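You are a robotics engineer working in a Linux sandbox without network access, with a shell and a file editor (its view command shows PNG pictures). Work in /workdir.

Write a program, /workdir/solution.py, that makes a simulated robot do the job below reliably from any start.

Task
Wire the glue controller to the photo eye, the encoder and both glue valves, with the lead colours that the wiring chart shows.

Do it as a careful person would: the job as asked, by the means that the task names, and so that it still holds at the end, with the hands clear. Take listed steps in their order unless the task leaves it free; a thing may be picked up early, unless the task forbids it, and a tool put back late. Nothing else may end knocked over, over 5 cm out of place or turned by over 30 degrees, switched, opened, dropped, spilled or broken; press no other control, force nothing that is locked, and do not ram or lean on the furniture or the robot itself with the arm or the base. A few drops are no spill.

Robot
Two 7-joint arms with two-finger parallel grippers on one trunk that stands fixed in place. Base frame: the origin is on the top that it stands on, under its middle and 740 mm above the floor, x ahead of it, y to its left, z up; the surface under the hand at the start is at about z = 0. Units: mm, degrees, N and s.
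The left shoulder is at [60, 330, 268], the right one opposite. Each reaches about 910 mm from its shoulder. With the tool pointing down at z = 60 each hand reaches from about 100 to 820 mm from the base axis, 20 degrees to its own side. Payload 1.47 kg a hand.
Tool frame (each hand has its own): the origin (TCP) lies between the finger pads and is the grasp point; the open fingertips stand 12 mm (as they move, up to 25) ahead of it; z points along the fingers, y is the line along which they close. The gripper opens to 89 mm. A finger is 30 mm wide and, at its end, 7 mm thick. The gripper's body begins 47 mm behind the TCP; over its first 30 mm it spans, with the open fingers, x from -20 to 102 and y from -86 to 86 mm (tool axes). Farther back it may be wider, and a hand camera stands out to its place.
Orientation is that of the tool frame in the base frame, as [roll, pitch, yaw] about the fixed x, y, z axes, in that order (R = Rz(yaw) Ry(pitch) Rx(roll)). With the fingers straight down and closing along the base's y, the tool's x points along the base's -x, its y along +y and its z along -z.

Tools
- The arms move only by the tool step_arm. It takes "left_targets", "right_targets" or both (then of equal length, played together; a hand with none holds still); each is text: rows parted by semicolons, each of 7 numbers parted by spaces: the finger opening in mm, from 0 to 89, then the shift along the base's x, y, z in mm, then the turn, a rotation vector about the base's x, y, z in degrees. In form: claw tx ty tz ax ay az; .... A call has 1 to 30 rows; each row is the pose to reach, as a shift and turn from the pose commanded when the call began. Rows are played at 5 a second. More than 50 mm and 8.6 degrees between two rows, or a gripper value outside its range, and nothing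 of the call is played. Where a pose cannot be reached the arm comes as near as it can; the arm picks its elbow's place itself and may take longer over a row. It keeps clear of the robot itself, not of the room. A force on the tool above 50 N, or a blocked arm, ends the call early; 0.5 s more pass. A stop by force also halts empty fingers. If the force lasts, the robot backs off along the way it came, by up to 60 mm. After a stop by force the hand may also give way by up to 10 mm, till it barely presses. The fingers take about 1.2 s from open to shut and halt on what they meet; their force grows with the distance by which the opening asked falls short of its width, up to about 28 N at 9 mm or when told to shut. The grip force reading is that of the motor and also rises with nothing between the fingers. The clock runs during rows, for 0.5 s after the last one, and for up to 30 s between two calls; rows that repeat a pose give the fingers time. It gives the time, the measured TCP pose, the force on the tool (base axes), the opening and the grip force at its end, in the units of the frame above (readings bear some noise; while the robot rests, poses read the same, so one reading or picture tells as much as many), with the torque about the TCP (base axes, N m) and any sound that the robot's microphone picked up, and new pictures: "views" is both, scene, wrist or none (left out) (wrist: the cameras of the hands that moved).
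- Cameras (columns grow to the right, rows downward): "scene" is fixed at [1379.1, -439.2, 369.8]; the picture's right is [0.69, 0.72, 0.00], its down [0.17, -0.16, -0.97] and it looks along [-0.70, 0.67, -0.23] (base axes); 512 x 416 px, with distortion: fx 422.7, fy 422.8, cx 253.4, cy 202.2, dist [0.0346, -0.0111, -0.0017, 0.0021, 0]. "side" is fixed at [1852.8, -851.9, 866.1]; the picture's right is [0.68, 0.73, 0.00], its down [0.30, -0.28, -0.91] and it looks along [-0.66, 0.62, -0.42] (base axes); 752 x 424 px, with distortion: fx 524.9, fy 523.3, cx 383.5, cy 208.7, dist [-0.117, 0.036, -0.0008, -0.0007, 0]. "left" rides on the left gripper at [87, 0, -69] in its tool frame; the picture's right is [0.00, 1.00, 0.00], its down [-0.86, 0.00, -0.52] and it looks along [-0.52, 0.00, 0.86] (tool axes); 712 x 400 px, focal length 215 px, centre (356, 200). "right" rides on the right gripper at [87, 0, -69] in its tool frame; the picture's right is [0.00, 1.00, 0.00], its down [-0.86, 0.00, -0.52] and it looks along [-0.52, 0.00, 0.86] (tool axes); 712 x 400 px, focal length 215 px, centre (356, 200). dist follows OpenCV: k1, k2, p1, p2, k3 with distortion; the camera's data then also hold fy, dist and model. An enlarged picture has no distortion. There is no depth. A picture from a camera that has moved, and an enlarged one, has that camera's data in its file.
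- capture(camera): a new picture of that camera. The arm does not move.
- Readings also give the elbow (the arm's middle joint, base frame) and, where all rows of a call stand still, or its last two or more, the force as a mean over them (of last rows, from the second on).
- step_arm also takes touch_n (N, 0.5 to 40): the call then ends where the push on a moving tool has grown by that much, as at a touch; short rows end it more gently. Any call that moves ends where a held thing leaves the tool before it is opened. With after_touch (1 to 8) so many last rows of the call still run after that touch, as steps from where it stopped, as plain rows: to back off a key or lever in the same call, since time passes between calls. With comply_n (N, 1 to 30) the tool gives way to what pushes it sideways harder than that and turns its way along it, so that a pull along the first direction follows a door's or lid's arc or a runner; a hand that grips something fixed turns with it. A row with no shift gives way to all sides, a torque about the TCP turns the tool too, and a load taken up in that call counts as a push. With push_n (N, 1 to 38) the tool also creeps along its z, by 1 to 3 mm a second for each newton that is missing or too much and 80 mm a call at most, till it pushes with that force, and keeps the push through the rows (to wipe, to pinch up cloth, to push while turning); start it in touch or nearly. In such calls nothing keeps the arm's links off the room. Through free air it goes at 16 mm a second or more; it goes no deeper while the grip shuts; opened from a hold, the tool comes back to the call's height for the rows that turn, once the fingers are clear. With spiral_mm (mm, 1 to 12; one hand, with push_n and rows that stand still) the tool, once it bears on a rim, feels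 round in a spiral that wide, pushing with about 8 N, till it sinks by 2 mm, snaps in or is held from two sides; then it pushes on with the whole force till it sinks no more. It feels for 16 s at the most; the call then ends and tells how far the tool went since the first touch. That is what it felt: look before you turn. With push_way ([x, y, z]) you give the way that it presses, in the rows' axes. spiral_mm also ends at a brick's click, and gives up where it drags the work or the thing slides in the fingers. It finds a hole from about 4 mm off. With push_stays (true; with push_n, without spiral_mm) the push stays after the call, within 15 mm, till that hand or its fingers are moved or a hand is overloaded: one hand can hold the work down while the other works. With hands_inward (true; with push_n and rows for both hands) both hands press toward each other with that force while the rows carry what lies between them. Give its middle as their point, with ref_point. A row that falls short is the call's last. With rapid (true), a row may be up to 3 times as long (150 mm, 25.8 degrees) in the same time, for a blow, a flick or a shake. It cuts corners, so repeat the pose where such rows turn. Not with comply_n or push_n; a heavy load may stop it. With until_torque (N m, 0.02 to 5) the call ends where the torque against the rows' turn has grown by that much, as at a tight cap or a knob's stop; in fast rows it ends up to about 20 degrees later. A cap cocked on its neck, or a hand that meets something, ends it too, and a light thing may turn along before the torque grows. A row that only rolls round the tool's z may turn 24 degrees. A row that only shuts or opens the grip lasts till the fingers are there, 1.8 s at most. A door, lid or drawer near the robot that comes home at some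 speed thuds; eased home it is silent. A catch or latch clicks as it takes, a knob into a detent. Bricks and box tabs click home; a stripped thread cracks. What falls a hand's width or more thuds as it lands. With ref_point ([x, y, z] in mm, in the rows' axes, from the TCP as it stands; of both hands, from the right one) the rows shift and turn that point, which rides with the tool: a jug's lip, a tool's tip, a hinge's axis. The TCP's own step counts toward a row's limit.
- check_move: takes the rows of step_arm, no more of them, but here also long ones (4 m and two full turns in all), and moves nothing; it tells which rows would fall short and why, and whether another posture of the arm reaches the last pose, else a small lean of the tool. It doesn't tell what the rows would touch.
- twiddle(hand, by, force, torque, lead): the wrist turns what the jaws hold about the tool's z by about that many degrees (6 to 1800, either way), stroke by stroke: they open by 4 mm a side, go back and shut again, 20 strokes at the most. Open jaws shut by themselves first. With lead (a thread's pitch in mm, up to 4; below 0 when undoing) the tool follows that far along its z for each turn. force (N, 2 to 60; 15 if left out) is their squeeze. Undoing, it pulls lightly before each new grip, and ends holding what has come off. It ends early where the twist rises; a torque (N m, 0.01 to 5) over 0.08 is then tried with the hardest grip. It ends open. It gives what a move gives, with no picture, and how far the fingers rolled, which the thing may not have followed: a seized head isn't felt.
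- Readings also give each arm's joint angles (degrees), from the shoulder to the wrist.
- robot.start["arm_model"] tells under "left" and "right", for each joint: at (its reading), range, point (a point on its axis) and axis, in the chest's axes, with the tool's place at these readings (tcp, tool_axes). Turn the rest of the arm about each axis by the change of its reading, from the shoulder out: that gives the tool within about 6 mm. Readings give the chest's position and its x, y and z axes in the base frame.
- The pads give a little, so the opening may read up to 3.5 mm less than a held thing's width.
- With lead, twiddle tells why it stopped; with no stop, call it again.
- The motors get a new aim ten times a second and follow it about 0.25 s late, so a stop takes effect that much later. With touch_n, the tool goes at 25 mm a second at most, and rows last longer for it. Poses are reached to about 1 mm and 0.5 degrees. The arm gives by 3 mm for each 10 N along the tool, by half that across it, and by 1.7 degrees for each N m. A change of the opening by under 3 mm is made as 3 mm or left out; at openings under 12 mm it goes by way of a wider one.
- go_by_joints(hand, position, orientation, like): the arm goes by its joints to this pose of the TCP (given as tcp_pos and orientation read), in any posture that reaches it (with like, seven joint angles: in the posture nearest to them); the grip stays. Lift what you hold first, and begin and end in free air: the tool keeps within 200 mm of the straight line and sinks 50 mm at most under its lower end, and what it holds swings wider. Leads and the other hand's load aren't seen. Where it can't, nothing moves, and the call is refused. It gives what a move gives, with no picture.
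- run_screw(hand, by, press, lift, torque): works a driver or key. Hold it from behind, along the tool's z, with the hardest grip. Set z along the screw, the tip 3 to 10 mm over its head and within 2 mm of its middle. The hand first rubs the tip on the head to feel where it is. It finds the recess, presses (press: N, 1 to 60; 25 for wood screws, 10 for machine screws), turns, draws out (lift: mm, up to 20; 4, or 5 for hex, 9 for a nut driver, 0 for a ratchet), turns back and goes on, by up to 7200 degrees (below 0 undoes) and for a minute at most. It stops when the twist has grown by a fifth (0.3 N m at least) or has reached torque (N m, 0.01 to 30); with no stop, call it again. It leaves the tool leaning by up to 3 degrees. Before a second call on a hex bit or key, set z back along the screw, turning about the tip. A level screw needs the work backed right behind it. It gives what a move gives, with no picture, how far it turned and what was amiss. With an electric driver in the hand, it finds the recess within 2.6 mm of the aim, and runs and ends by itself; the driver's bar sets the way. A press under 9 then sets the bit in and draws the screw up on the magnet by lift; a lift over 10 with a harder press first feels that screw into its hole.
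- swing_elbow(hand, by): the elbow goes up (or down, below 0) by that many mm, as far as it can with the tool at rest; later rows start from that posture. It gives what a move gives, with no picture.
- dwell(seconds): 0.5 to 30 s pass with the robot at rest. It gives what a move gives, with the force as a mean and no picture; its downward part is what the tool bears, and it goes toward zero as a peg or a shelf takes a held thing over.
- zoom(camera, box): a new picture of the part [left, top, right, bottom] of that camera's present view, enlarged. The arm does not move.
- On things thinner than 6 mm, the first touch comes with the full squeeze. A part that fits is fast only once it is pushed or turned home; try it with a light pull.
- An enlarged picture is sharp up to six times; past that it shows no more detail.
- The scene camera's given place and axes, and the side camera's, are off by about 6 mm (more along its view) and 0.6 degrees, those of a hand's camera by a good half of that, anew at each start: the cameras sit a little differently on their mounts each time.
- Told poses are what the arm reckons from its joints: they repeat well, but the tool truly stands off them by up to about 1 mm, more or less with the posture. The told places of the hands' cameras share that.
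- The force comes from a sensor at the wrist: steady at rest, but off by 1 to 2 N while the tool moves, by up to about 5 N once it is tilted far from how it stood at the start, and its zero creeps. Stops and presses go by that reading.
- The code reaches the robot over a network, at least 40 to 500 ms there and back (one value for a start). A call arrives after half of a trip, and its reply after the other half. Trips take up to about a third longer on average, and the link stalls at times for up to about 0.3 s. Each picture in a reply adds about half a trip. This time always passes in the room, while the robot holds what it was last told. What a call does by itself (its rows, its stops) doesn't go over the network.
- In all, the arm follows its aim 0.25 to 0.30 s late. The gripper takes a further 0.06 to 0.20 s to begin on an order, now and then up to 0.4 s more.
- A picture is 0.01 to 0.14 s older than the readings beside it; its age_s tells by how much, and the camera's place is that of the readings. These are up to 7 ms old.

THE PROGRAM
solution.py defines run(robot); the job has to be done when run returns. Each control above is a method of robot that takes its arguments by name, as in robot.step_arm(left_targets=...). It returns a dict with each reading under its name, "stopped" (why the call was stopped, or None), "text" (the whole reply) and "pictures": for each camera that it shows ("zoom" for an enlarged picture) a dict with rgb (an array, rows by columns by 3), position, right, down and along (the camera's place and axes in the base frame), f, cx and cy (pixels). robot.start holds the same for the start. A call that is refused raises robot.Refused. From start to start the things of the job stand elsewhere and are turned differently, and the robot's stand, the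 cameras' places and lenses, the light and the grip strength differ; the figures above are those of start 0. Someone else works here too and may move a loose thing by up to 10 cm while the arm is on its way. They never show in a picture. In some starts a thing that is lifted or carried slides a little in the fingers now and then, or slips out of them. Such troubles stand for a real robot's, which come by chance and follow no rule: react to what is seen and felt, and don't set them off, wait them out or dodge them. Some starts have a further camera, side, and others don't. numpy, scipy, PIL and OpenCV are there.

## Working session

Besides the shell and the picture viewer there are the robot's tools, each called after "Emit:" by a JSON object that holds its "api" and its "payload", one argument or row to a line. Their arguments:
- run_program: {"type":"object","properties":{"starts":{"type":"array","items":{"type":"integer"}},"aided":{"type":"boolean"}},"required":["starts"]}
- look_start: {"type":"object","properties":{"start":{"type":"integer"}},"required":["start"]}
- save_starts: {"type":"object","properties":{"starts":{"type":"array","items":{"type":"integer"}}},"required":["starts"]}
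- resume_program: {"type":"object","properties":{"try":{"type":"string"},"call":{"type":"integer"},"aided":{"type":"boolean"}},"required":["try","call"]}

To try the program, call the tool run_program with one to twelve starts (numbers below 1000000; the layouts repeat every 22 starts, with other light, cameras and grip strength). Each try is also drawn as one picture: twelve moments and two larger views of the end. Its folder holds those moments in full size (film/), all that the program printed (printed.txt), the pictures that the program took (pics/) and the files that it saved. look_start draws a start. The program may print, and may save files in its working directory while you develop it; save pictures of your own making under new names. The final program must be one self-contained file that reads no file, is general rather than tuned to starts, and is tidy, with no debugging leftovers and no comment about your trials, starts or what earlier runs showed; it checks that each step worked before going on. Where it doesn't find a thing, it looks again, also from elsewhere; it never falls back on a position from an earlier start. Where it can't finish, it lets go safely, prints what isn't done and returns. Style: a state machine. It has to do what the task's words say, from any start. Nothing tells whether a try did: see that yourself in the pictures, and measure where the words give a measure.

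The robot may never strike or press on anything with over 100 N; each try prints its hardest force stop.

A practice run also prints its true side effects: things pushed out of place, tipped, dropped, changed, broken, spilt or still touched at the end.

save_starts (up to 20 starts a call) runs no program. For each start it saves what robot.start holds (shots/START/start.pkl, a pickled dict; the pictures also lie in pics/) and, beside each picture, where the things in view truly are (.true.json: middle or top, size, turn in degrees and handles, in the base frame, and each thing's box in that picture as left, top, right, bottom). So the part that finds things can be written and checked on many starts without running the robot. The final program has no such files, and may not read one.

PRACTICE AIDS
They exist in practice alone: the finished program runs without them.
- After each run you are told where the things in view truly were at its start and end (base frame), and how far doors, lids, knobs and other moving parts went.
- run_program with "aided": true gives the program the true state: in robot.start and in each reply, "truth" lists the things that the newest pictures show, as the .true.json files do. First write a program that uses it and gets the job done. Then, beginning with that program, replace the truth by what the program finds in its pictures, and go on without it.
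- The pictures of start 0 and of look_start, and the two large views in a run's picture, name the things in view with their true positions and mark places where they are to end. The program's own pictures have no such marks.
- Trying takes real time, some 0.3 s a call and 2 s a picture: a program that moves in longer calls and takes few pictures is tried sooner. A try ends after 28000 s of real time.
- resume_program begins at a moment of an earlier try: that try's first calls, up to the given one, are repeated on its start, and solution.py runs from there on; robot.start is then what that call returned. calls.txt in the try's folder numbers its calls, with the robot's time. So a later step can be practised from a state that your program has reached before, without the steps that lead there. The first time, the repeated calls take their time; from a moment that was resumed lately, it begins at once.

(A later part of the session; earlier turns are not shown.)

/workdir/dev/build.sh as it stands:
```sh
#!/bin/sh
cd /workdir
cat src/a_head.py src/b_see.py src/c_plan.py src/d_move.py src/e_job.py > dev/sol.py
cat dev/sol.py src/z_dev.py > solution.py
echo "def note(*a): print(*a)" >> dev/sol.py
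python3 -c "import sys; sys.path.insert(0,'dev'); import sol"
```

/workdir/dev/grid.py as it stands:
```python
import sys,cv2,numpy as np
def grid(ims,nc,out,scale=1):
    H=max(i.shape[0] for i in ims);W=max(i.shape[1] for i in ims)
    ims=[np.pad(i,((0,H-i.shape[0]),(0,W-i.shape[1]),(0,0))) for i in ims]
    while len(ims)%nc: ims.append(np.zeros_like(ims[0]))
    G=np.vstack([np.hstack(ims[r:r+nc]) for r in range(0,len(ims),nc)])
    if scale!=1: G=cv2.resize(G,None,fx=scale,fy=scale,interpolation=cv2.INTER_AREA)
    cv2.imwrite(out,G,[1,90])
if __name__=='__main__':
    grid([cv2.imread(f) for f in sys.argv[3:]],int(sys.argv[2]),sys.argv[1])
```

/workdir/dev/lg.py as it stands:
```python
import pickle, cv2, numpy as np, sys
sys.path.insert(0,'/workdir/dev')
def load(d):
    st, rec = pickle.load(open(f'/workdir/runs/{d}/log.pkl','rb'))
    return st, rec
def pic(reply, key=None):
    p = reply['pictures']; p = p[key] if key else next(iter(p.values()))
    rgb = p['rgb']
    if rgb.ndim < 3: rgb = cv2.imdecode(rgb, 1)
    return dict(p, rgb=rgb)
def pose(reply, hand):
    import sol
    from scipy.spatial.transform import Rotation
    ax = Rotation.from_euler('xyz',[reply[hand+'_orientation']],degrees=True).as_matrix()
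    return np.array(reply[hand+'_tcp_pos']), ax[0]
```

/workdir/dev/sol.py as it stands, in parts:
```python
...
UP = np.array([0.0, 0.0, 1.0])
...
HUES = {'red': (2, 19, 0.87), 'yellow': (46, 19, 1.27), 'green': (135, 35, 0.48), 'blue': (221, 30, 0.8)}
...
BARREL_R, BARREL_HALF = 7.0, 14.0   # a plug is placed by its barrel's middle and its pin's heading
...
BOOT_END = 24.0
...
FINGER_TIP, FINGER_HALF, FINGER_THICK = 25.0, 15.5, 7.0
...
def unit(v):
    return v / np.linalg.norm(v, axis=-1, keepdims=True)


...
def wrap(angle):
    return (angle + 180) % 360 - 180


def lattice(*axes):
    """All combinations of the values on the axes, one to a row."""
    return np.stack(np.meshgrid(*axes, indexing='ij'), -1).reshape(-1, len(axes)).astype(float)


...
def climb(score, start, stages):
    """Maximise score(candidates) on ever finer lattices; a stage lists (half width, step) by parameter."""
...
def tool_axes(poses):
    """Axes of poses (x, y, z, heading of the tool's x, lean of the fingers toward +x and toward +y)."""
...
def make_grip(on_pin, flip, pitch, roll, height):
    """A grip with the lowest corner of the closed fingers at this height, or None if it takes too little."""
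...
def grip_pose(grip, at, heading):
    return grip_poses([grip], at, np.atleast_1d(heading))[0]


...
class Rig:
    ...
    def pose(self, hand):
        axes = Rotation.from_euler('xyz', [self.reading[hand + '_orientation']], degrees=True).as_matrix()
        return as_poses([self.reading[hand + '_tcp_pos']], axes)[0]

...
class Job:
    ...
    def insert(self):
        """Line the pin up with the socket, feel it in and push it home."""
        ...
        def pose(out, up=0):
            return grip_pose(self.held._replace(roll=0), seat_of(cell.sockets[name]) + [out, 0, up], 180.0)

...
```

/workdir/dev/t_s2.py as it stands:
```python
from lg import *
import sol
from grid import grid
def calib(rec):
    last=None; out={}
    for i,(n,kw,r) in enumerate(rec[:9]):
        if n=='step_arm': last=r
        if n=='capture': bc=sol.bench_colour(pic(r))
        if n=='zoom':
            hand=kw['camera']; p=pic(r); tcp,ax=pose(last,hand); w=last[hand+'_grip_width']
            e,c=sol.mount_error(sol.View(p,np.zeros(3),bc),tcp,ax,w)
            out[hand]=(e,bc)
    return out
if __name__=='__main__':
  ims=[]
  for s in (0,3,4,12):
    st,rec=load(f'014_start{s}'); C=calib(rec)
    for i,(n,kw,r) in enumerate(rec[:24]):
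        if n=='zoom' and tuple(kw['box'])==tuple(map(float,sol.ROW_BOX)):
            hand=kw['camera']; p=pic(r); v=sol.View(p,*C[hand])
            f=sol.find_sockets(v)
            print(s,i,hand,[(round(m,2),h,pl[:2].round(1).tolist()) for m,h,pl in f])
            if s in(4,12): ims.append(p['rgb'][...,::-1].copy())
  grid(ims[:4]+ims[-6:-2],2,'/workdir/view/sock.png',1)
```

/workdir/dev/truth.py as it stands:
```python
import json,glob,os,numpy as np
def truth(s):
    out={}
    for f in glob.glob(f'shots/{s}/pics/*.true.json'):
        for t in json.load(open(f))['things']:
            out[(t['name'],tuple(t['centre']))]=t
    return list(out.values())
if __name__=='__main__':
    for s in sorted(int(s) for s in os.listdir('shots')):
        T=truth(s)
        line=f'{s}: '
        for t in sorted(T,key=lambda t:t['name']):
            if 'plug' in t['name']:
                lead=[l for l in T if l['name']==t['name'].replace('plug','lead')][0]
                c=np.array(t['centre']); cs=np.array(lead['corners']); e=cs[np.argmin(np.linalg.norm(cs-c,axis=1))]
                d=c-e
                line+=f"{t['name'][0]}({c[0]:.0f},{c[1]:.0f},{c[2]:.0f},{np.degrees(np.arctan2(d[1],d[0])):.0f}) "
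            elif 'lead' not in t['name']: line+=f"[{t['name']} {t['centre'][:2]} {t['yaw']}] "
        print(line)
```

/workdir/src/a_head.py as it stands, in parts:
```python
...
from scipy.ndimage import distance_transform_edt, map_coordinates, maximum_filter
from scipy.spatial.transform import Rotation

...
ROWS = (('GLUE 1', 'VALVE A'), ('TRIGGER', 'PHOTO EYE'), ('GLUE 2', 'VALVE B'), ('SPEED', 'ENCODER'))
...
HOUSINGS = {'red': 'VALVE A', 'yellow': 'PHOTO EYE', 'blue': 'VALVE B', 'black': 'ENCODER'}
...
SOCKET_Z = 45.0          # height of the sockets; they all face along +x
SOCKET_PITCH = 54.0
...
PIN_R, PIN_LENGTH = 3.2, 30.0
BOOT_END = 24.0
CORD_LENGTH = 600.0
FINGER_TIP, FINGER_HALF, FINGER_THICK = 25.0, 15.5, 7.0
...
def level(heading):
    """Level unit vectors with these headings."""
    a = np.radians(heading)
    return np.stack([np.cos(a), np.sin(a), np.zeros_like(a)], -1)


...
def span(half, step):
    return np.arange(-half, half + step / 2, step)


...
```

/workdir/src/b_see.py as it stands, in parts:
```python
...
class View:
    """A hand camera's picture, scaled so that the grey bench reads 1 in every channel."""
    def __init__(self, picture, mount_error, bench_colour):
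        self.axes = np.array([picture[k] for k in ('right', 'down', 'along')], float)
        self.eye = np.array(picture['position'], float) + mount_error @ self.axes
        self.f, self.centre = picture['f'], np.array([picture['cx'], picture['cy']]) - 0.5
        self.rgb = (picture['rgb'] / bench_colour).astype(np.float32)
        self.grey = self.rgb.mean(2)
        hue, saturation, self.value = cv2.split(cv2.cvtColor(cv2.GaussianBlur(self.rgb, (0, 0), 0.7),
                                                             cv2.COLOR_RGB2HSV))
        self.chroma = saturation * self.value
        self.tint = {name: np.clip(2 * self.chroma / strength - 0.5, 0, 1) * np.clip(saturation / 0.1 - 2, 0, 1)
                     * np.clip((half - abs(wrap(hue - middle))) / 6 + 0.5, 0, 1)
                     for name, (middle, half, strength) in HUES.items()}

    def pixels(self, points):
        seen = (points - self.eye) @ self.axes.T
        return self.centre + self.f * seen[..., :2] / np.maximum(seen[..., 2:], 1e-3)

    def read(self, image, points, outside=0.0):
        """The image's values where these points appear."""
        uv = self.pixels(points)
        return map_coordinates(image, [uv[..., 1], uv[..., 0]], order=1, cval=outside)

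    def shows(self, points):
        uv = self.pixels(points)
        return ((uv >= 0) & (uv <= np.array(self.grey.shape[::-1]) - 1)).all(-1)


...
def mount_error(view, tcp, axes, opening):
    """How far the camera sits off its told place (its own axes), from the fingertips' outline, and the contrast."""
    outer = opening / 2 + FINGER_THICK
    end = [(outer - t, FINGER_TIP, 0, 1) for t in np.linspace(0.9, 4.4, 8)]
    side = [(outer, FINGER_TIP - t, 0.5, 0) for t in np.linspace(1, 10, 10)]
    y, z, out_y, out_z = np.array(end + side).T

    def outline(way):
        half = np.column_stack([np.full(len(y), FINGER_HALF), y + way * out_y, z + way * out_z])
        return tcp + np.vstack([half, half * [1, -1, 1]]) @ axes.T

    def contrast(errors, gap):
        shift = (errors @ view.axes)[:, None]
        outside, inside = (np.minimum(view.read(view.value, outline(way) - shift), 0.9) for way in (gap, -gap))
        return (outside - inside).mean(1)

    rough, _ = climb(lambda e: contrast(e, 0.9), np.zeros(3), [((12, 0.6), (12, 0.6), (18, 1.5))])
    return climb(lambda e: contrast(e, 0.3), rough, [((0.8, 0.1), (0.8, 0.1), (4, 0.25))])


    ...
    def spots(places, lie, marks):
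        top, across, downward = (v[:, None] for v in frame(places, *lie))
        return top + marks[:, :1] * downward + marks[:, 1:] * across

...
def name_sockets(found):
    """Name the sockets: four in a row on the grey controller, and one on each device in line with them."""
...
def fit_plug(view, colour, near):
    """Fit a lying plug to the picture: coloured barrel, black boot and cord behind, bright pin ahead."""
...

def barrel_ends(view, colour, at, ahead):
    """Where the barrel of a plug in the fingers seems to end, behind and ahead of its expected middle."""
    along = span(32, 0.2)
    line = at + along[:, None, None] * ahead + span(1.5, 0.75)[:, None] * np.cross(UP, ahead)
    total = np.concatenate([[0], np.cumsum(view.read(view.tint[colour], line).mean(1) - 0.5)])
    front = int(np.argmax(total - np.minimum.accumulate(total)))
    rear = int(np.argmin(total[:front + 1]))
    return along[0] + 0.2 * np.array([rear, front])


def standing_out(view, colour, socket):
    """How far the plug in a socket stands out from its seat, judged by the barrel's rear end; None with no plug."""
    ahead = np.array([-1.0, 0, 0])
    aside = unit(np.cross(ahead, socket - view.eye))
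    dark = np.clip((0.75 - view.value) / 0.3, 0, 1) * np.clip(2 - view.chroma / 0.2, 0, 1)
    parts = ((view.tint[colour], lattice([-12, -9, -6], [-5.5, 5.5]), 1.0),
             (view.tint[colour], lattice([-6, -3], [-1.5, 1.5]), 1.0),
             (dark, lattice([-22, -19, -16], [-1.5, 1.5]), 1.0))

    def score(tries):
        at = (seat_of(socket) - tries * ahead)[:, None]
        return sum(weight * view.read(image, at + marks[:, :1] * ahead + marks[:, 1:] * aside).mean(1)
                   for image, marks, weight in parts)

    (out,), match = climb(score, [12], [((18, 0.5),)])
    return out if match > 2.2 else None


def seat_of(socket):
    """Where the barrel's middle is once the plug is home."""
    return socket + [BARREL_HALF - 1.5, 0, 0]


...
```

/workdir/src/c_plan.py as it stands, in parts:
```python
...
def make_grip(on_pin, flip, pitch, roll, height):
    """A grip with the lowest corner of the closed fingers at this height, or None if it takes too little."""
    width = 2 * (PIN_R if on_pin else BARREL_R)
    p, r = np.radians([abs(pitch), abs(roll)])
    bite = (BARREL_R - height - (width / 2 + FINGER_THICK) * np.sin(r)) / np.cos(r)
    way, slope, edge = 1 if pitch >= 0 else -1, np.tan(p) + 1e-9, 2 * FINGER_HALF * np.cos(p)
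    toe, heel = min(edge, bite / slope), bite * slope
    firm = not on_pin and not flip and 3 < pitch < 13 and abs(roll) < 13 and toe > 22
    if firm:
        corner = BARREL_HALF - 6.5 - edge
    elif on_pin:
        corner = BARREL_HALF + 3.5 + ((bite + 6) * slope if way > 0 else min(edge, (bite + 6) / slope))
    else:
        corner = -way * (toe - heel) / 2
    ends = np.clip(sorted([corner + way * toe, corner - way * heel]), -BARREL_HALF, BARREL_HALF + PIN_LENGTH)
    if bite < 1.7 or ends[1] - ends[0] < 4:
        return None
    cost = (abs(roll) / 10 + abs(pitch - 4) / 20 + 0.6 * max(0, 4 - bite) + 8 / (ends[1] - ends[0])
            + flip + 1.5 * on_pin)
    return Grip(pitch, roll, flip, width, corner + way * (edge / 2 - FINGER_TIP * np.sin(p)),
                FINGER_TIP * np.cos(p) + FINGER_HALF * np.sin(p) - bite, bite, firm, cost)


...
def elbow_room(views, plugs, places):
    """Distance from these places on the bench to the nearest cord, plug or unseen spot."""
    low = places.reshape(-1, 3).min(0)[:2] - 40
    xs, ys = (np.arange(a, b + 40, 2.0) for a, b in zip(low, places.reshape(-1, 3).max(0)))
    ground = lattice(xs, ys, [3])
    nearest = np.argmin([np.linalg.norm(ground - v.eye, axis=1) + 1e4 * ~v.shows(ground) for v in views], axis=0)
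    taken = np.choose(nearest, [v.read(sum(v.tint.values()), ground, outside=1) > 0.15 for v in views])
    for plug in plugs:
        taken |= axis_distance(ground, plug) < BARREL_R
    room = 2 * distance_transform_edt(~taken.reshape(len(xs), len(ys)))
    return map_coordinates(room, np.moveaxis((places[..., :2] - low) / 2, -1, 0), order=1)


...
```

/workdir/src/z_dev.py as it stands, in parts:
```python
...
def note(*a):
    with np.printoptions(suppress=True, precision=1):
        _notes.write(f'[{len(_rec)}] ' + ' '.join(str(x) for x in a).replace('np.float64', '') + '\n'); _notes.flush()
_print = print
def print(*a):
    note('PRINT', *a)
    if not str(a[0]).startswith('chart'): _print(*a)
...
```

View /workdir/view/show.png

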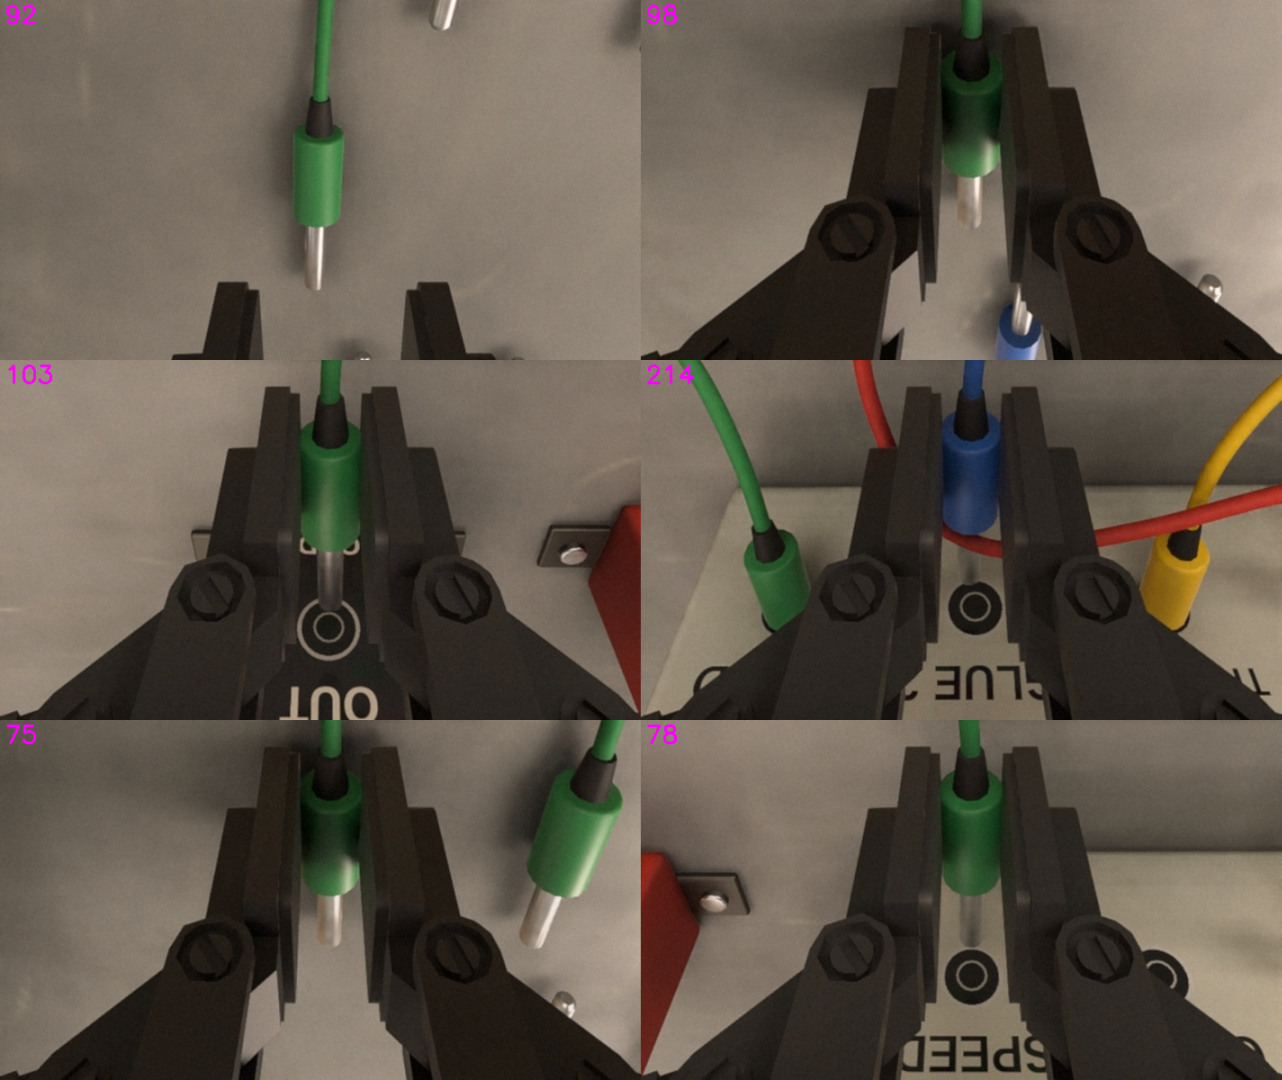

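```bash
cd /workdir; python3 - <<'E'
p='src/b_see.py'; s=open(p).read()
old=s[s.index("def barrel_ends("):s.index("def standing_out(")]
new='''def shift_in_hand(view, colour, at, ahead):
    """How far a held plug has slid forward and tilted its pin up, from the ends of boot and barrel, and the match."""
    aside = unit(np.cross(UP, ahead))
    above = np.cross(ahead, aside)
    edges = np.array([(-BOOT_END, 0, 2.6, -1), (-BARREL_HALF, -1, 4, 1), (-BARREL_HALF, 1, 4, 1),
                      (BARREL_HALF, 0, 6.5, -1), (BARREL_HALF, -4.5, 4.8, -0.5), (BARREL_HALF, 4.5, 4.8, -0.5)])
    steps = np.array([0.3, 0.8, 1.5, 2.5, 4, 6])
    marks = np.repeat(edges, 2 * len(steps), axis=0)
    steps = np.tile(np.concatenate([steps, -steps]), len(edges))
    along, weight = marks[:, 0] + steps, marks[:, 3] * np.sign(steps)

    def score(tries):
        slide, tilt = tries[:, :1], np.radians(tries[:, 1:])
        forward = slide + along * np.cos(tilt) - marks[:, 2] * np.sin(tilt)
        upward = along * np.sin(tilt) + marks[:, 2] * np.cos(tilt)
        points = at + forward[..., None] * ahead + upward[..., None] * above + marks[:, 1:2] * aside
        return view.read(view.hue[colour], points) @ weight / np.maximum(weight, 0).sum()

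    return climb(score, (0, 0), [((14, 0.7), (30, 1.5)), ((1, 0.1), (2, 0.25))])


'''
s=s.replace(old,new)
old=s[s.index("        self.tint = {name: np.clip(2"):s.index("    def pixels(")]
new='''        near = {name: np.clip((half - abs(wrap(hue - middle))) / 6 + 0.5, 0, 1)
                for name, (middle, half, _) in HUES.items()}
        self.tint = {name: near[name] * np.clip(2 * self.chroma / strength - 0.5, 0, 1)
                     * np.clip(saturation / 0.1 - 2, 0, 1) for name, (_, _, strength) in HUES.items()}
        self.hue = {name: near[name] * np.clip(saturation / 0.3 - 0.7, 0, 1) for name in HUES}   # also in shadow

'''
s=s.replace(old,new)
s=s.replace("outer = opening / 2 + FINGER_THICK\n","outer = opening / 2 + FINGER_THICK + 0.6\n")
open(p,'w').write(s)
E
sh dev/build.sh; python3 dev/t_cal2.py | sed 's/np.float64//g'
cat > dev/t_hand.py <<'E'
from lg import *
import sol,re
from t_s2 import calib
for s in (0,3):
    st,rec=load(f'014_start{s}'); C=calib(rec)
    for line in open(f'/workdir/runs/014_start{s}/notes.txt'):
        m=re.match(r'\[(\d+)\] pick (\w+) (\w+) .* (True|False) \((-?\d+), (-?\d+), ',line)
        if m: hand,col,pitch,roll=m[2],m[3],int(m[5]),int(m[6]); g=sol.make_grip(False,False,pitch,roll,0.6 if abs(roll)<10 else 0)
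        m=re.match(r'\[(\d+)\]   closed .*\[(.*)\]$',line.strip())
        if m: dz=float(m[2].split()[2]); held=g._replace(rise=g.rise+dz)
        m=re.match(r'\[(\d+)\]   (ends|stand-off)',line)
        if m:
            i=int(m[1])-1; v=sol.View(pic(rec[i][2]),*C[hand]); tcp,ax=pose(rec[i-1][2],hand)
            own=sol.grip_pose(held,np.zeros(3),0); turn=ax@sol.tool_axes(own)[0].T
            r,mt=sol.shift_in_hand(v,col,tcp-turn@own[:3],turn[:,0])
            print('\n' if m[2]=='ends' else '',s,i+1,hand[0],col,r.round(1),round(mt,2),end=' |')
E
python3 dev/t_hand.py
```

```text
0 left [-2.3 -1.6 -3.2] scale -0.0018 off -1.9 x 567.9 [((568.1), (-0.3)), ((568.3), (-0.5)), ((568.7), (-0.7)), ((569.0), (-0.7)), ((567.8), (0.0)), ((568.2), (-0.5))]
0 right [ 0.4  0.7 -6. ] scale 0.0033 off 0.9 x 566.8 [((566.3), (0.2)), ((566.1), (0.0)), ((565.9), (0.0))]
3 left [ 0.3 -2.9 -9.8] scale -0.0018 off 1.8 x 566.8 [((566.1), (0.4)), ((566.1), (0.0)), ((565.9), (0.2)), ((567.1), (0.0)), ((566.6), (0.2)), ((566.1), (0.2)), ((565.9), (0.0)), ((565.9), (0.0)), ((566.6), (-0.2))]
3 right [-2.2 -1.7  5.8] scale 0.0006 off 1.1 x 565.5 [((565.2), (1.2))]
4 left [-0.9  0.9  3. ] scale -0.0143 off 0.6 x 569.5 []
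4 right [-1.4  2.2  8.5] scale -0.0122 off -1.8 x 567.6 []
12 left [ 4.5 -0.5  5.2] scale -0.0031 off -0.5 x 567.5 []
12 right [-0.9 -3.8  1.8] scale -0.0017 off -1.9 x 566.1 []

 0 25 l yellow [-0.6  1.8] 0.88 | 0 28 l yellow [-1.2  2.2] 0.89 |
 0 50 r yellow [-0.4  4.8] 0.88 | 0 53 r yellow [-3.4 -6.5] 0.59 | 0 55 r yellow [-3.4 -7.2] 0.57 |
 0 75 l green [-4.  1.] 0.8 | 0 78 l green [-5.  0.] 0.89 |
 0 98 l green [-4.1  1. ] 0.77 | 0 101 l green [-0.2  7.2] 0.79 | 0 103 l green [-0.7  6.2] 0.79 |
 0 123 l red [-1.3  2.5] 0.79 | 0 126 l red [-1.8  1.8] 0.91 |
 0 211 l blue [-1.8  2.2] 0.91 | 0 214 l blue [-2.  1.] 0.91 |
 0 251 r blue [-2.3  3. ] 0.91 | 0 254 r blue [-1.7  2.8] 0.75 |
 3 30 r yellow [-1.4  3.2] 0.79 | 3 33 r yellow [-0.8  4.2] 0.64 |
 3 53 l yellow [-0.9  2.8] 0.83 | 3 56 l yellow [-0.5  4.2] 0.9 | 3 58 l yellow [-1.1  3.8] 0.86 |
 3 95 l green [-3.3  1.8] 0.78 | 3 98 l green [-2.2  2. ] 0.86 |
 3 120 l green [-2.7  1.2] 0.77 | 3 123 l green [-2.8  3. ] 0.76 |
 3 143 l red [-2.3  3. ] 0.89 | 3 146 l red [-2.1  3. ] 0.9 | 3 148 l red [-1.8  3.2] 0.89 |
 3 179 l blue [-0.8  2.2] 0.85 | 3 182 l blue [0.5 2.5] 0.91 | 3 184 l blue [0.3 2.8] 0.92 |
 3 240 l blue [-1.3  2.2] 0.89 | 3 243 l blue [-1.5  2. ] 0.75 |
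```

```bash
cd /workdir; python3 - <<'E'
import sys; sys.path.insert(0,'/workdir/dev')
from lg import *
from grid import grid
ims=[]
for s,ii in ((0,(53,254,126,28)),(3,(33,243,123,182))):
    st,rec=load(f'014_start{s}')
    for i in ii: ims.append(pic(rec[i-1][2])['rgb'][:,230:480,::-1].copy())
grid(ims,4,'/workdir/view/show.png',1.2)
E
```

```text
(no output)
```

View /workdir/view/show.png

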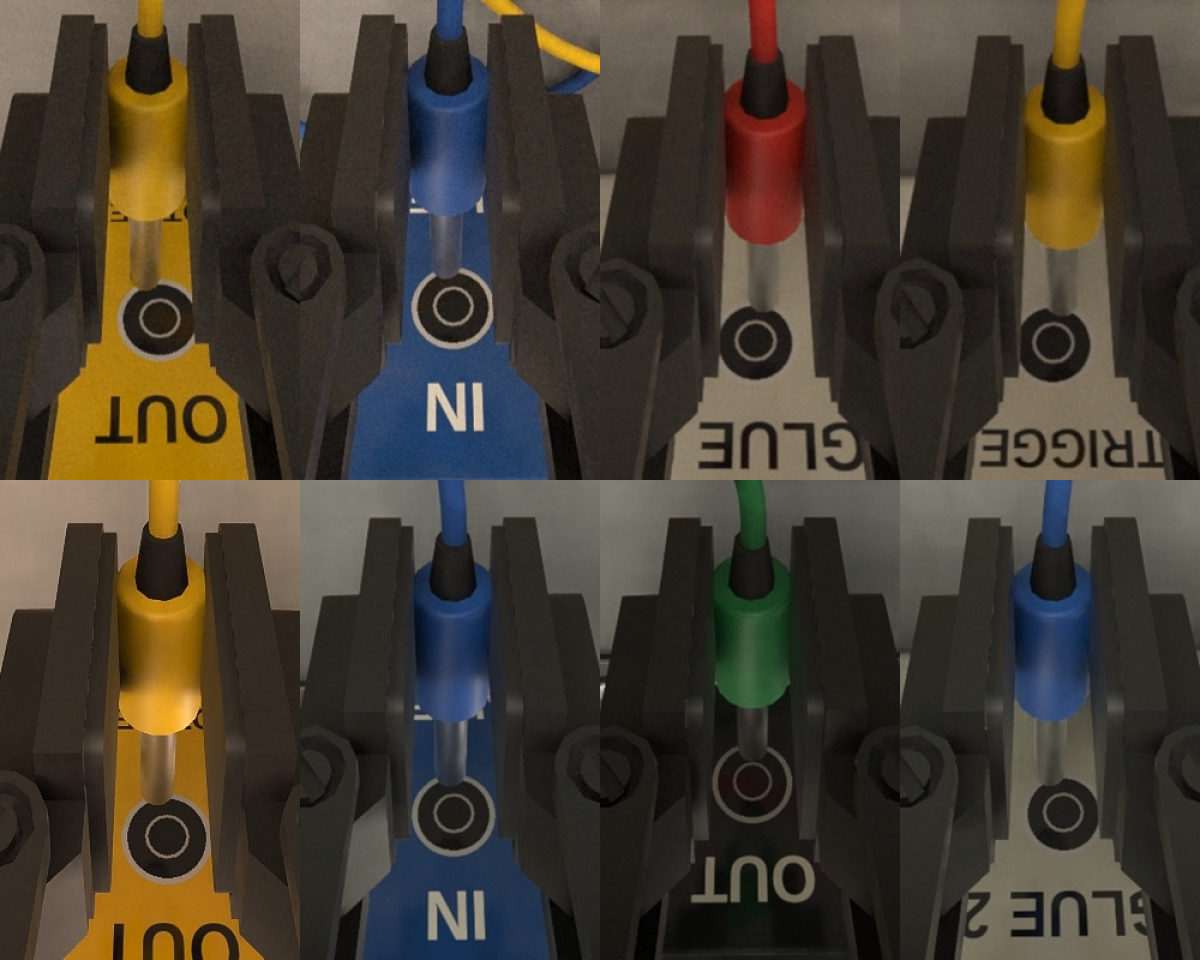

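```bash
cd /workdir; python3 - <<'E'
p='src/b_see.py'; s=open(p).read()
old=s[s.index("def shift_in_hand("):s.index("def standing_out(")]
new='''def shift_in_hand(view, colour, at, ahead):
    """How far a held plug has slid forward and tilted its pin up, from the ends of boot and barrel, and the match."""
    aside = unit(np.cross(UP, ahead))
    above = np.cross(ahead, aside)
    steps, sides = lattice([-5, -3, -1.6, -0.8, -0.3, 0.3, 0.8, 1.6, 3, 5], [-0.8, 0.8]).T
    # Each edge: its image, its place along and over the axis, and whether the colour begins or ends there.
    edges = ((view.hue[colour], -BOOT_END, 2.6, -0.5), (view.hue[colour], -BARREL_HALF, 4.2, 1),
             (view.tint[colour], BARREL_HALF, BARREL_R, -1.5))

    def score(tries):
        slide, tilt, total = tries[:, :1], np.radians(tries[:, 1:]), 0
        for image, along, height, weight in edges:
            forward = slide + (along + steps) * np.cos(tilt) - height * np.sin(tilt)
            upward = (along + steps) * np.sin(tilt) + height * np.cos(tilt)
            points = at + forward[..., None] * ahead + upward[..., None] * above + sides[:, None] * aside
            total += weight * view.read(image, points) @ np.sign(steps)
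        return total / (1.5 * len(steps))

    return climb(score, (0, 0), [((14, 0.7), (30, 1.5)), ((1, 0.1), (2, 0.25))])


'''
s=s.replace(old,new)
open(p,'w').write(s)
E
sh dev/build.sh;python3 dev/t_hand.py
```

```text
 0 25 l yellow [-1.4  1.2] 0.87 | 0 28 l yellow [-1.9  0.8] 0.88 |
 0 50 r yellow [-1.1  3. ] 0.88 | 0 53 r yellow [-0.4  3.2] 0.78 | 0 55 r yellow [-0.2  3.2] 0.78 |
 0 75 l green [-4.4  0.5] 0.95 | 0 78 l green [-5.5 -0.5] 0.92 |
 0 98 l green [-4.6  0.2] 0.94 | 0 101 l green [-1.   5.2] 0.91 | 0 103 l green [-1.2  5.2] 0.93 |
 0 123 l red [-2.   1.5] 0.87 | 0 126 l red [-2.3  0.8] 0.91 |
 0 211 l blue [-2.4  0.8] 0.94 | 0 214 l blue [-2.4 -0.2] 0.92 |
 0 251 r blue [-2.8  2.2] 0.93 | 0 254 r blue [-2.1  2.2] 0.86 |
 3 30 r yellow [-2.2  1.8] 0.9 | 3 33 r yellow [-1.7  2.2] 0.87 |
 3 53 l yellow [-1.5  1.8] 0.87 | 3 56 l yellow [-1.5  1.8] 0.86 | 3 58 l yellow [-2.   1.5] 0.86 |
 3 95 l green [-3.7  1. ] 0.92 | 3 98 l green [-2.6  1.2] 0.93 |
 3 120 l green [-3.1  1. ] 0.92 | 3 123 l green [-3.5  1.2] 0.85 |
 3 143 l red [-2.7  1.8] 0.92 | 3 146 l red [-2.8  1.5] 0.91 | 3 148 l red [-2.4  1.8] 0.89 |
 3 179 l blue [-1.2  1.5] 0.8 | 3 182 l blue [-0.1  2. ] 0.93 | 3 184 l blue [-0.3  1.8] 0.91 |
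 3 240 l blue [-1.9  1.2] 0.93 | 3 243 l blue [-1.9  1.5] 0.86 |
```

```bash
cd /workdir; python3 dev/truth.py | cut -c1-210 | sed 's/\[wiring.*\] //'; python3 - <<'E'
import sys; sys.path.insert(0,'/workdir/dev')
from lg import *
from grid import grid
st,rec=load('011_start6')
print([(i,n,list(r['pictures'])) for i,(n,kw,r) in enumerate(rec) if r['pictures']])
E
ls runs/011_start6/pics | head -30; cat dev/t_plan.py
```

```text
0: b(757,86,7,96) b(813,92,7,95) g(672,175,7,-83) g(728,182,7,-83) r(750,273,7,-90) r(806,274,7,-90) y(637,0,7,94) y(694,3,7,92) 
1: b(751,156,7,104) b(805,170,7,104) g(630,295,7,-120) g(678,266,7,-121) r(648,118,7,-60) r(696,146,7,-60) y(667,32,7,104) y(722,45,7,103) 
2: b(741,88,7,99) b(795,97,7,101) g(629,302,7,-120) g(680,281,7,-104) r(763,299,7,-104) r(813,287,7,-94) y(617,132,7,51) y(661,98,7,53) 
3: b(789,203,7,85) b(843,202,7,76) g(604,305,7,-76) g(659,320,7,-76) r(755,391,7,-59) r(803,418,7,-60) y(636,143,7,116) y(682,175,7,118) 
4: b(791,76,7,83) b(847,68,7,81) g(639,292,7,-85) g(698,286,7,-79) r(768,330,7,-74) r(822,347,7,-63) y(638,145,7,60) y(687,116,7,59) 
5: b(750,53,7,66) b(798,33,7,70) g(649,232,7,-68) g(701,252,7,-68) r(758,320,7,-86) r(814,323,7,-86) y(612,-32,7,101) y(664,-14,7,103) 
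6: b(778,47,7,107) b(833,65,7,106) g(604,192,7,-103) g(659,181,7,-103) r(773,301,7,-78) r(822,318,7,-68) y(586,40,7,70) y(639,21,7,70) 
7: b(781,43,7,72) b(834,26,7,72) g(635,249,7,-117) g(685,224,7,-116) r(639,119,7,-97) r(695,113,7,-97) y(638,-17,7,63) y(688,-44,7,62) 
9: b(738,46,7,92) b(794,48,7,90) g(657,316,7,-112) g(705,286,7,-116) r(763,299,7,-79) r(818,316,7,-81) y(634,102,7,70) y(687,84,7,72) 
10: b(737,5,7,86) b(792,-3,7,79) g(641,287,7,-64) g(692,312,7,-64) r(753,223,7,-97) r(808,216,7,-97) y(613,14,7,103) y(666,18,7,96) 
11: b(744,44,7,110) b(796,64,7,112) g(628,281,7,-76) g(683,295,7,-76) r(731,244,7,-85) r(787,249,7,-85) y(617,-15,7,54) y(663,-49,7,52) 
12: b(772,53,7,85) b(830,45,7,81) g(604,293,7,-72) g(657,312,7,-72) r(741,315,7,-70) r(793,335,7,-70) y(674,63,7,95) y(716,77,7,81) 
13: b(791,91,7,94) b(846,95,7,94) g(640,252,7,-79) g(695,263,7,-79) r(754,207,7,-79) r(809,218,7,-79) y(672,104,7,58) y(720,73,7,58) 
14: b(745,-27,7,77) b(802,-42,7,68) g(658,286,7,-77) g(717,294,7,-81) r(752,187,7,-66) r(804,207,7,-64) y(619,13,7,97) y(675,12,7,95) 
15: b(762,5,7,102) b(816,17,7,103) g(575,316,7,-112) g(630,311,7,-108) r(719,139,7,-72) r(773,156,7,-72) y(605,99,7,103) y(660,112,7,102) 
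16: b(775,115,7,70) b(828,97,7,70) g(649,312,7,-81) g(704,321,7,-81) r(771,270,7,-75) r(825,284,7,-76) y(614,116,7,72) y(668,99,7,72) 
17: b(771,2,7,101) b(826,13,7,101) g(648,177,7,-76) g(702,192,7,-75) r(786,208,7,-62) r(835,233,7,-64) y(637,-23,7,112) y(690,-3,7,110) 
18: b(778,128,7,77) b(832,114,7,77) g(613,146,7,-64) g(663,171,7,-64) r(750,294,7,-56) r(796,326,7,-55) y(637,43,7,94) y(694,47,7,94) 
19: b(754,105,7,74) b(808,88,7,74) g(599,164,7,-81) g(655,173,7,-79) r(738,284,7,-110) r(791,265,7,-110) y(639,-30,7,92) y(695,-29,7,92) 
20: b(783,-9,7,70) b(835,-28,7,72) g(673,116,7,-90) g(729,117,7,-90) r(764,342,7,-75) r(818,356,7,-76) y(614,-18,7,55) y(660,-50,7,55) 
21: b(757,-16,7,67) b(808,-39,7,66) g(629,294,7,-68) g(681,315,7,-68) r(717,184,7,-101) r(772,174,7,-101) y(602,57,7,88) y(658,55,7,88) 
30: b(742,139,7,105) b(795,154,7,106) g(652,301,7,-56) g(698,332,7,-56) r(753,300,7,-86) r(809,303,7,-86) y(626,121,7,101) y(681,133,7,101) 
000_left.json
000_left.png
000_right.json
000_right.png
000_scene.json
000_scene.png
000_side.json
000_side.png
002_left.json
002_left.png
003_right.json
003_right.png
009_left.json
009_left.png
010_right.json
010_right.png
012_left.json
012_left.png
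013_right.json
013_right.png
014_zoom.json
014_zoom.png
015_zoom.json
015_zoom.png
017_zoom.json
017_zoom.png
018_zoom.json
018_zoom.png
021_zoom.json
021_zoom.png
import sys,pickle,time,numpy as np
sys.path.insert(0,'dev')
from sol import *
from reach import plugs
print(len(GRIPS),sum(g.firm for g in GRIPS))
for s in list(range(8))+list(range(9,22))+[30]:
    st=pickle.load(open(f'shots/{s}/start.pkl','rb'));cell=Cell(st)
    pl,ch=plugs(s);f=level(np.array(ch['yaw']-90.));t0=time.time()
    lie=(265,-60,-53) if s!=4 else (19,38,-125)
    cell.chart=Chart(np.array([*ch['centre'][:2],lie[0]])+lie[2]*f,np.cross(UP,f),f*np.cos(np.radians(lie[1]))+UP*np.sin(np.radians(lie[1])),None)
    dy=50 if s in(3,9) else 0
    cell.sockets={n:np.array([566.5,y+dy,45]) for n,y in zip(['PHOTO EYE','VALVE B','GLUE 1','TRIGGER','GLUE 2','SPEED','VALVE A','ENCODER'],[-195,-65,69,123,177,231,365,494])}
    line=f'{s:2d} '
    for n,c,az in pl:
        at=c-10*level(np.array(az));P=grip_poses(GRIPS,at,az);res=''
        for h in HANDS:
            ok=usable(cell,h,P,26)
            G=[g for g,o in zip(GRIPS,ok) if o]
            if any(g.firm for g in G): res+=h[0].upper()
            elif G and (n=='b' or not res):
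                g=min(G,key=lambda g:g.cost);res+=f"{h[0]}{'p' if g.width<10 else ''}{g.pitch}/{abs(g.roll)}"
        line+=f'{n}:{res or "--"} '
    print(line)
print({n:[(h[0],p) for h in HANDS for p in (4,10) if serves(cell,h,n,p)] for n in cell.sockets},time.time()-t0,cell.shoulder)Traceback (most recent call last):
  File "<stdin>", line 4, in <module>
  File "/workdir/dev/lg.py", line 4, in load
    st, rec = pickle.load(open(f'/workdir/runs/{d}/log.pkl','rb'))
    ^^^^^^^
ValueError: too many values to unpack (expected 2)
```

```bash
cd /workdir; grep -n "^def \|^class " src/b_see.py; python3 - <<'E'
import sys; sys.path.insert(0,'dev')
import cv2
from grid import grid
import glob
fs=sorted(glob.glob('runs/011_start6/pics/*.png')); print([f.split('/')[-1] for f in fs])
grid([cv2.imread(f) for f in ('runs/011_start6/pics/012_left.png','runs/011_start6/pics/013_right.png')],2,'view/show.png')
E
```

```text
3:class View:
35:def bench_colour(picture):
40:def mount_error(view, tcp, axes, opening):
60:def read_chart(views):
100:def socket_match(view, places):
112:def find_socket(view, near, reach):
118:def find_sockets(view):
138:def name_sockets(found):
160:def fit_plug(view, colour, near):
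191:def find_plugs(view, colour, low, high):
201:def distinct(plugs):
209:def shift_in_hand(view, colour, at, ahead):
230:def standing_out(view, colour, socket):
248:def seat_of(socket):
253:def bench_extent(views):
['000_left.png', '000_right.png', '000_scene.png', '000_side.png', '002_left.png', '003_right.png', '009_left.png', '010_right.png', '012_left.png', '013_right.png', '014_zoom.png', '015_zoom.png', '017_zoom.png', '018_zoom.png', '021_zoom.png', '022_zoom.png']
```

View /workdir/view/show.png

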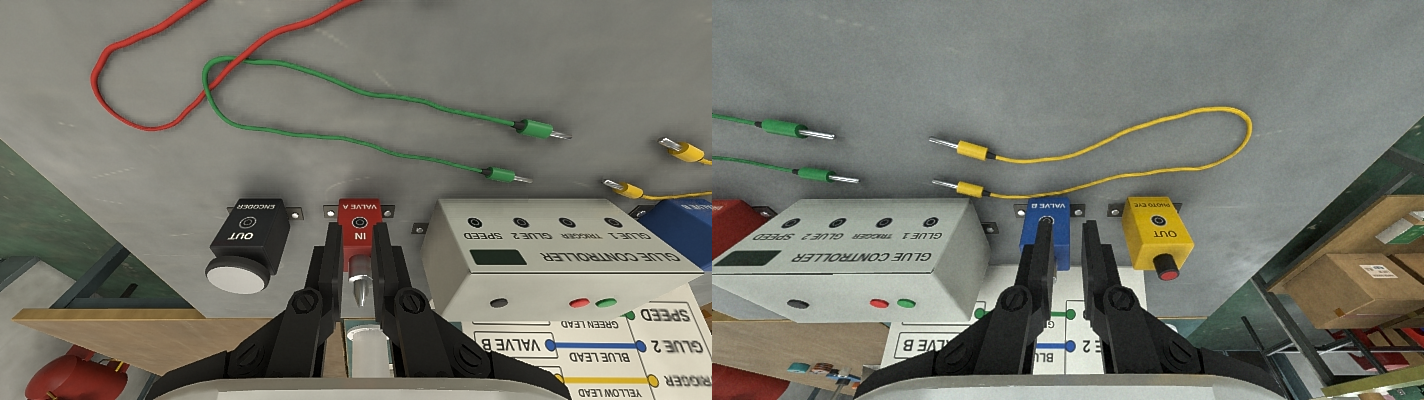

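```bash
cd /workdir; python3 - <<'E'
p='src/b_see.py'; s=open(p).read()

old=s[s.index("def shift_in_hand("):s.index("def seat_of(")]
new='''def edge_match(view, colour, at, ahead, front):
    """Score for (slide forward, tilt of the pin toward the camera's side) of a plug, from the ends of boot and barrel."""
    aside = unit(np.cross(view.eye - at, ahead))
    above = np.cross(ahead, aside)
    steps, sides = lattice([-5, -3, -1.6, -0.8, -0.3, 0.3, 0.8, 1.6, 3, 5], [-0.8, 0.8]).T
    # Each edge: its image, its place along and over the axis, and a weight that is above 0 where the colour begins.
    edges = ((view.hue[colour], -BOOT_END, 2.3, -0.5), (view.hue[colour], -BARREL_HALF, 4.2, 1),
             (view.tint[colour], BARREL_HALF, BARREL_R + 0.3, -front))

    def score(tries):
        slide, tilt, total = tries[:, :1], np.radians(tries[:, 1:]), 0
        for image, along, height, weight in edges:
            forward = slide + (along + steps) * np.cos(tilt) - height * np.sin(tilt)
            upward = (along + steps) * np.sin(tilt) + height * np.cos(tilt)
            points = at + forward[..., None] * ahead + upward[..., None] * above + sides[:, None] * aside
            total += weight * view.read(image, points) @ np.sign(steps)
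        return 2 * total / ((1.5 + front) * len(steps))
    return score


def shift_in_hand(view, colour, at, ahead):
    """How far a held plug has slid forward and tilted its pin up, or None if it is not seen."""
    shift, match = climb(edge_match(view, colour, at, ahead, 1.5), (0, 0),
                         [((14, 0.7), (30, 1.5)), ((1, 0.1), (2, 0.25))])
    return shift if match > 0.55 else None


def standing_out(view, colour, socket):
    """How far the plug in a socket stands out from its seat, or None if it is not seen."""
    (slide, _), match = climb(edge_match(view, colour, seat_of(socket), level(180.0), 0), (-12, 0),
                              [((22, 0.4), (0, 1))])
    return -slide if match > 0.55 else None


def cord_across_pin(view, colour, at, ahead):
    """Whether another lead's cord seems to cross this plug's pin."""
    pin = at + np.arange(BARREL_HALF + 4, BARREL_HALF + PIN_LENGTH + 2, 0.5)[:, None] * ahead + PIN_R * UP
    return any((view.read(tint, pin) > 0.6).sum() > 4 for name, tint in view.tint.items() if name != colour)


def nearest_reading(views, images, points, outside):
    """For each point, what the nearest view that shows it has there in its image."""
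    nearest = np.argmin([np.linalg.norm(points - v.eye, axis=-1) + 1e4 * ~v.shows(points) for v in views], axis=0)
    return np.choose(nearest, [v.read(image, points, outside) for v, image in zip(views, images)])


def cord_spots(views, colour, low, high):
    """Spots (x, y, heading) between two corners where a cord lies straight on the bench."""
    images = [cv2.dilate(v.tint[colour], np.ones((2, 2))) for v in views]
    ground = lattice(np.arange(low[0], high[0], 2.0), np.arange(low[1], high[1], 2.0), [CORD_R])
    ground = ground[nearest_reading(views, images, ground, 0) > 0.6]
    headings = np.arange(0, 180, 7.5)
    ahead = level(headings)[:, None]

    def along_line(aside):
        marks = span(14, 3.5)[:, None] * ahead + aside * np.cross(UP, ahead)
        return nearest_reading(views, images, ground[:, None, None] + marks, 0).mean(2)

    straight = along_line(0) - along_line(6) - along_line(-6)
    good = straight.max(1) > 0.6
    return np.column_stack([ground[good, :2], headings[straight[good].argmax(1)]])


def along_cord(spots, end):
    """Each spot's distance from a point near the cord's end, measured along the cord."""
    points = np.vstack([end[:2], spots[:, :2]])
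    gaps = np.linalg.norm(points[:, None] - points, axis=2) + 1e-3
    return dijkstra(gaps + 10 * np.maximum(0, gaps - 40), indices=0)[1:]


'''
s=s.replace(old,new)

old=s[s.index("def name_sockets("):s.index("def fit_plug(")]
new='''def name_sockets(found):
    """Name the sockets: four in a row on the grey controller, and one on each device in line with them."""
    def best(housing, x, y=None):
        return max((f for f in found if f[1] == housing and abs(f[2][0] - x) < 10
                    and (y is None or abs(f[2][1] - y) < 18)), key=lambda f: f[0], default=None)

    rows = [[best('grey', at[0], at[1] + k * SOCKET_PITCH) for k in range(4)] for _, housing, at in found
            if housing == 'grey']
    rows = [row for row in rows if all(row)]
    if not rows:
        return {}
    row = max(rows, key=lambda r: sum(f[0] for f in r))
    x, y, _ = np.mean([f[2] for f in row], axis=0)
    named = {names[0]: np.array([x, y + (k - 1.5) * SOCKET_PITCH, SOCKET_Z]) for k, names in enumerate(ROWS)}
    for housing, name in HOUSINGS.items():
        device = best(housing, x)
        if device:
            named[name] = device[2]
    return named


'''
s=s.replace(old,new)
s=s.replace("return socket + [BARREL_HALF - 1.5, 0, 0]","return socket + [BARREL_HALF - 1.5, 0, 0]")
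open(p,'w').write(s)

p='src/a_head.py'; s=open(p).read()
s=s.replace("from scipy.spatial.transform","from scipy.sparse.csgraph import dijkstra\nfrom scipy.spatial.transform")
s=s.replace("CORD_LENGTH = 600.0","CORD_R, CORD_LENGTH = 2.25, 600.0")
open(p,'w').write(s)

p='src/c_plan.py'; s=open(p).read()
old=s[s.index("    nearest = np.argmin([np.linalg.norm(ground - v.eye"):s.index("    for plug in plugs:\n        taken |=")]
s=s.replace(old,"    taken = nearest_reading(views, [sum(v.tint.values()) for v in views], ground, 1) > 0.15\n")
s=s.replace("corner = BARREL_HALF - 6.5 - edge","corner = BARREL_HALF - 8 - edge")
open(p,'w').write(s)
E
sh dev/build.sh; sed -i 's/r,mt=sol.shift_in_hand(v,col,tcp-turn@own\[:3\],turn\[:,0\])/r=sol.shift_in_hand(v,col,tcp-turn@own[:3],turn[:,0]); mt=sol.cord_across_pin(v,col,tcp-turn@own[:3],turn[:,0])/; s/round(mt,2)/int(mt)/' dev/t_hand.py; python3 dev/t_hand.py
```

```text
 0 25 l yellow [-3.1  0. ] 0 | 0 28 l yellow [-3.7 -0.2] 0 |
 0 50 r yellow [-2.8  1.8] 0 | 0 53 r yellow [-2.2  2.2] 0 | 0 55 r yellow [-1.9  2.5] 0 |
 0 75 l green [-6.2 -0.5] 0 | 0 78 l green [-7.2 -1.5] 0 |
 0 98 l green [-6.3 -0.5] 0 | 0 101 l green [-2.8  4.2] 0 | 0 103 l green [-2.9  4.5] 0 |
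 0 123 l red [-3.6  0.2] 0 | 0 126 l red [-4.1  0. ] 0 |
 0 211 l blue [-4.2  0. ] 1 | 0 214 l blue [-4.2 -0.8] 1 |
 0 251 r blue [-4.6  1.5] 0 | 0 254 r blue [-3.9  1.2] 0 |
 3 30 r yellow [-4.   0.5] 0 | 3 33 r yellow [-3.6  1.8] 0 |
 3 53 l yellow [-3.2  1. ] 0 | 3 56 l yellow [-3.2  1. ] 0 | 3 58 l yellow [-3.8  0.8] 0 |
 3 95 l green [-5.5  0. ] 0 | 3 98 l green [-4.4  0.5] 0 |
 3 120 l green [-4.9  0.2] 0 | 3 123 l green [-5.3  0.5] 0 |
 3 143 l red [-4.5  1. ] 0 | 3 146 l red [-4.5  1. ] 0 | 3 148 l red [-4.2  1.2] 0 |
 3 179 l blue [-2.9  1. ] 0 | 3 182 l blue [-1.9  1. ] 0 | 3 184 l blue [-2.  1.] 0 |
 3 240 l blue [-3.6  0.5] 0 | 3 243 l blue [-3.7  0.8] 0 |
```

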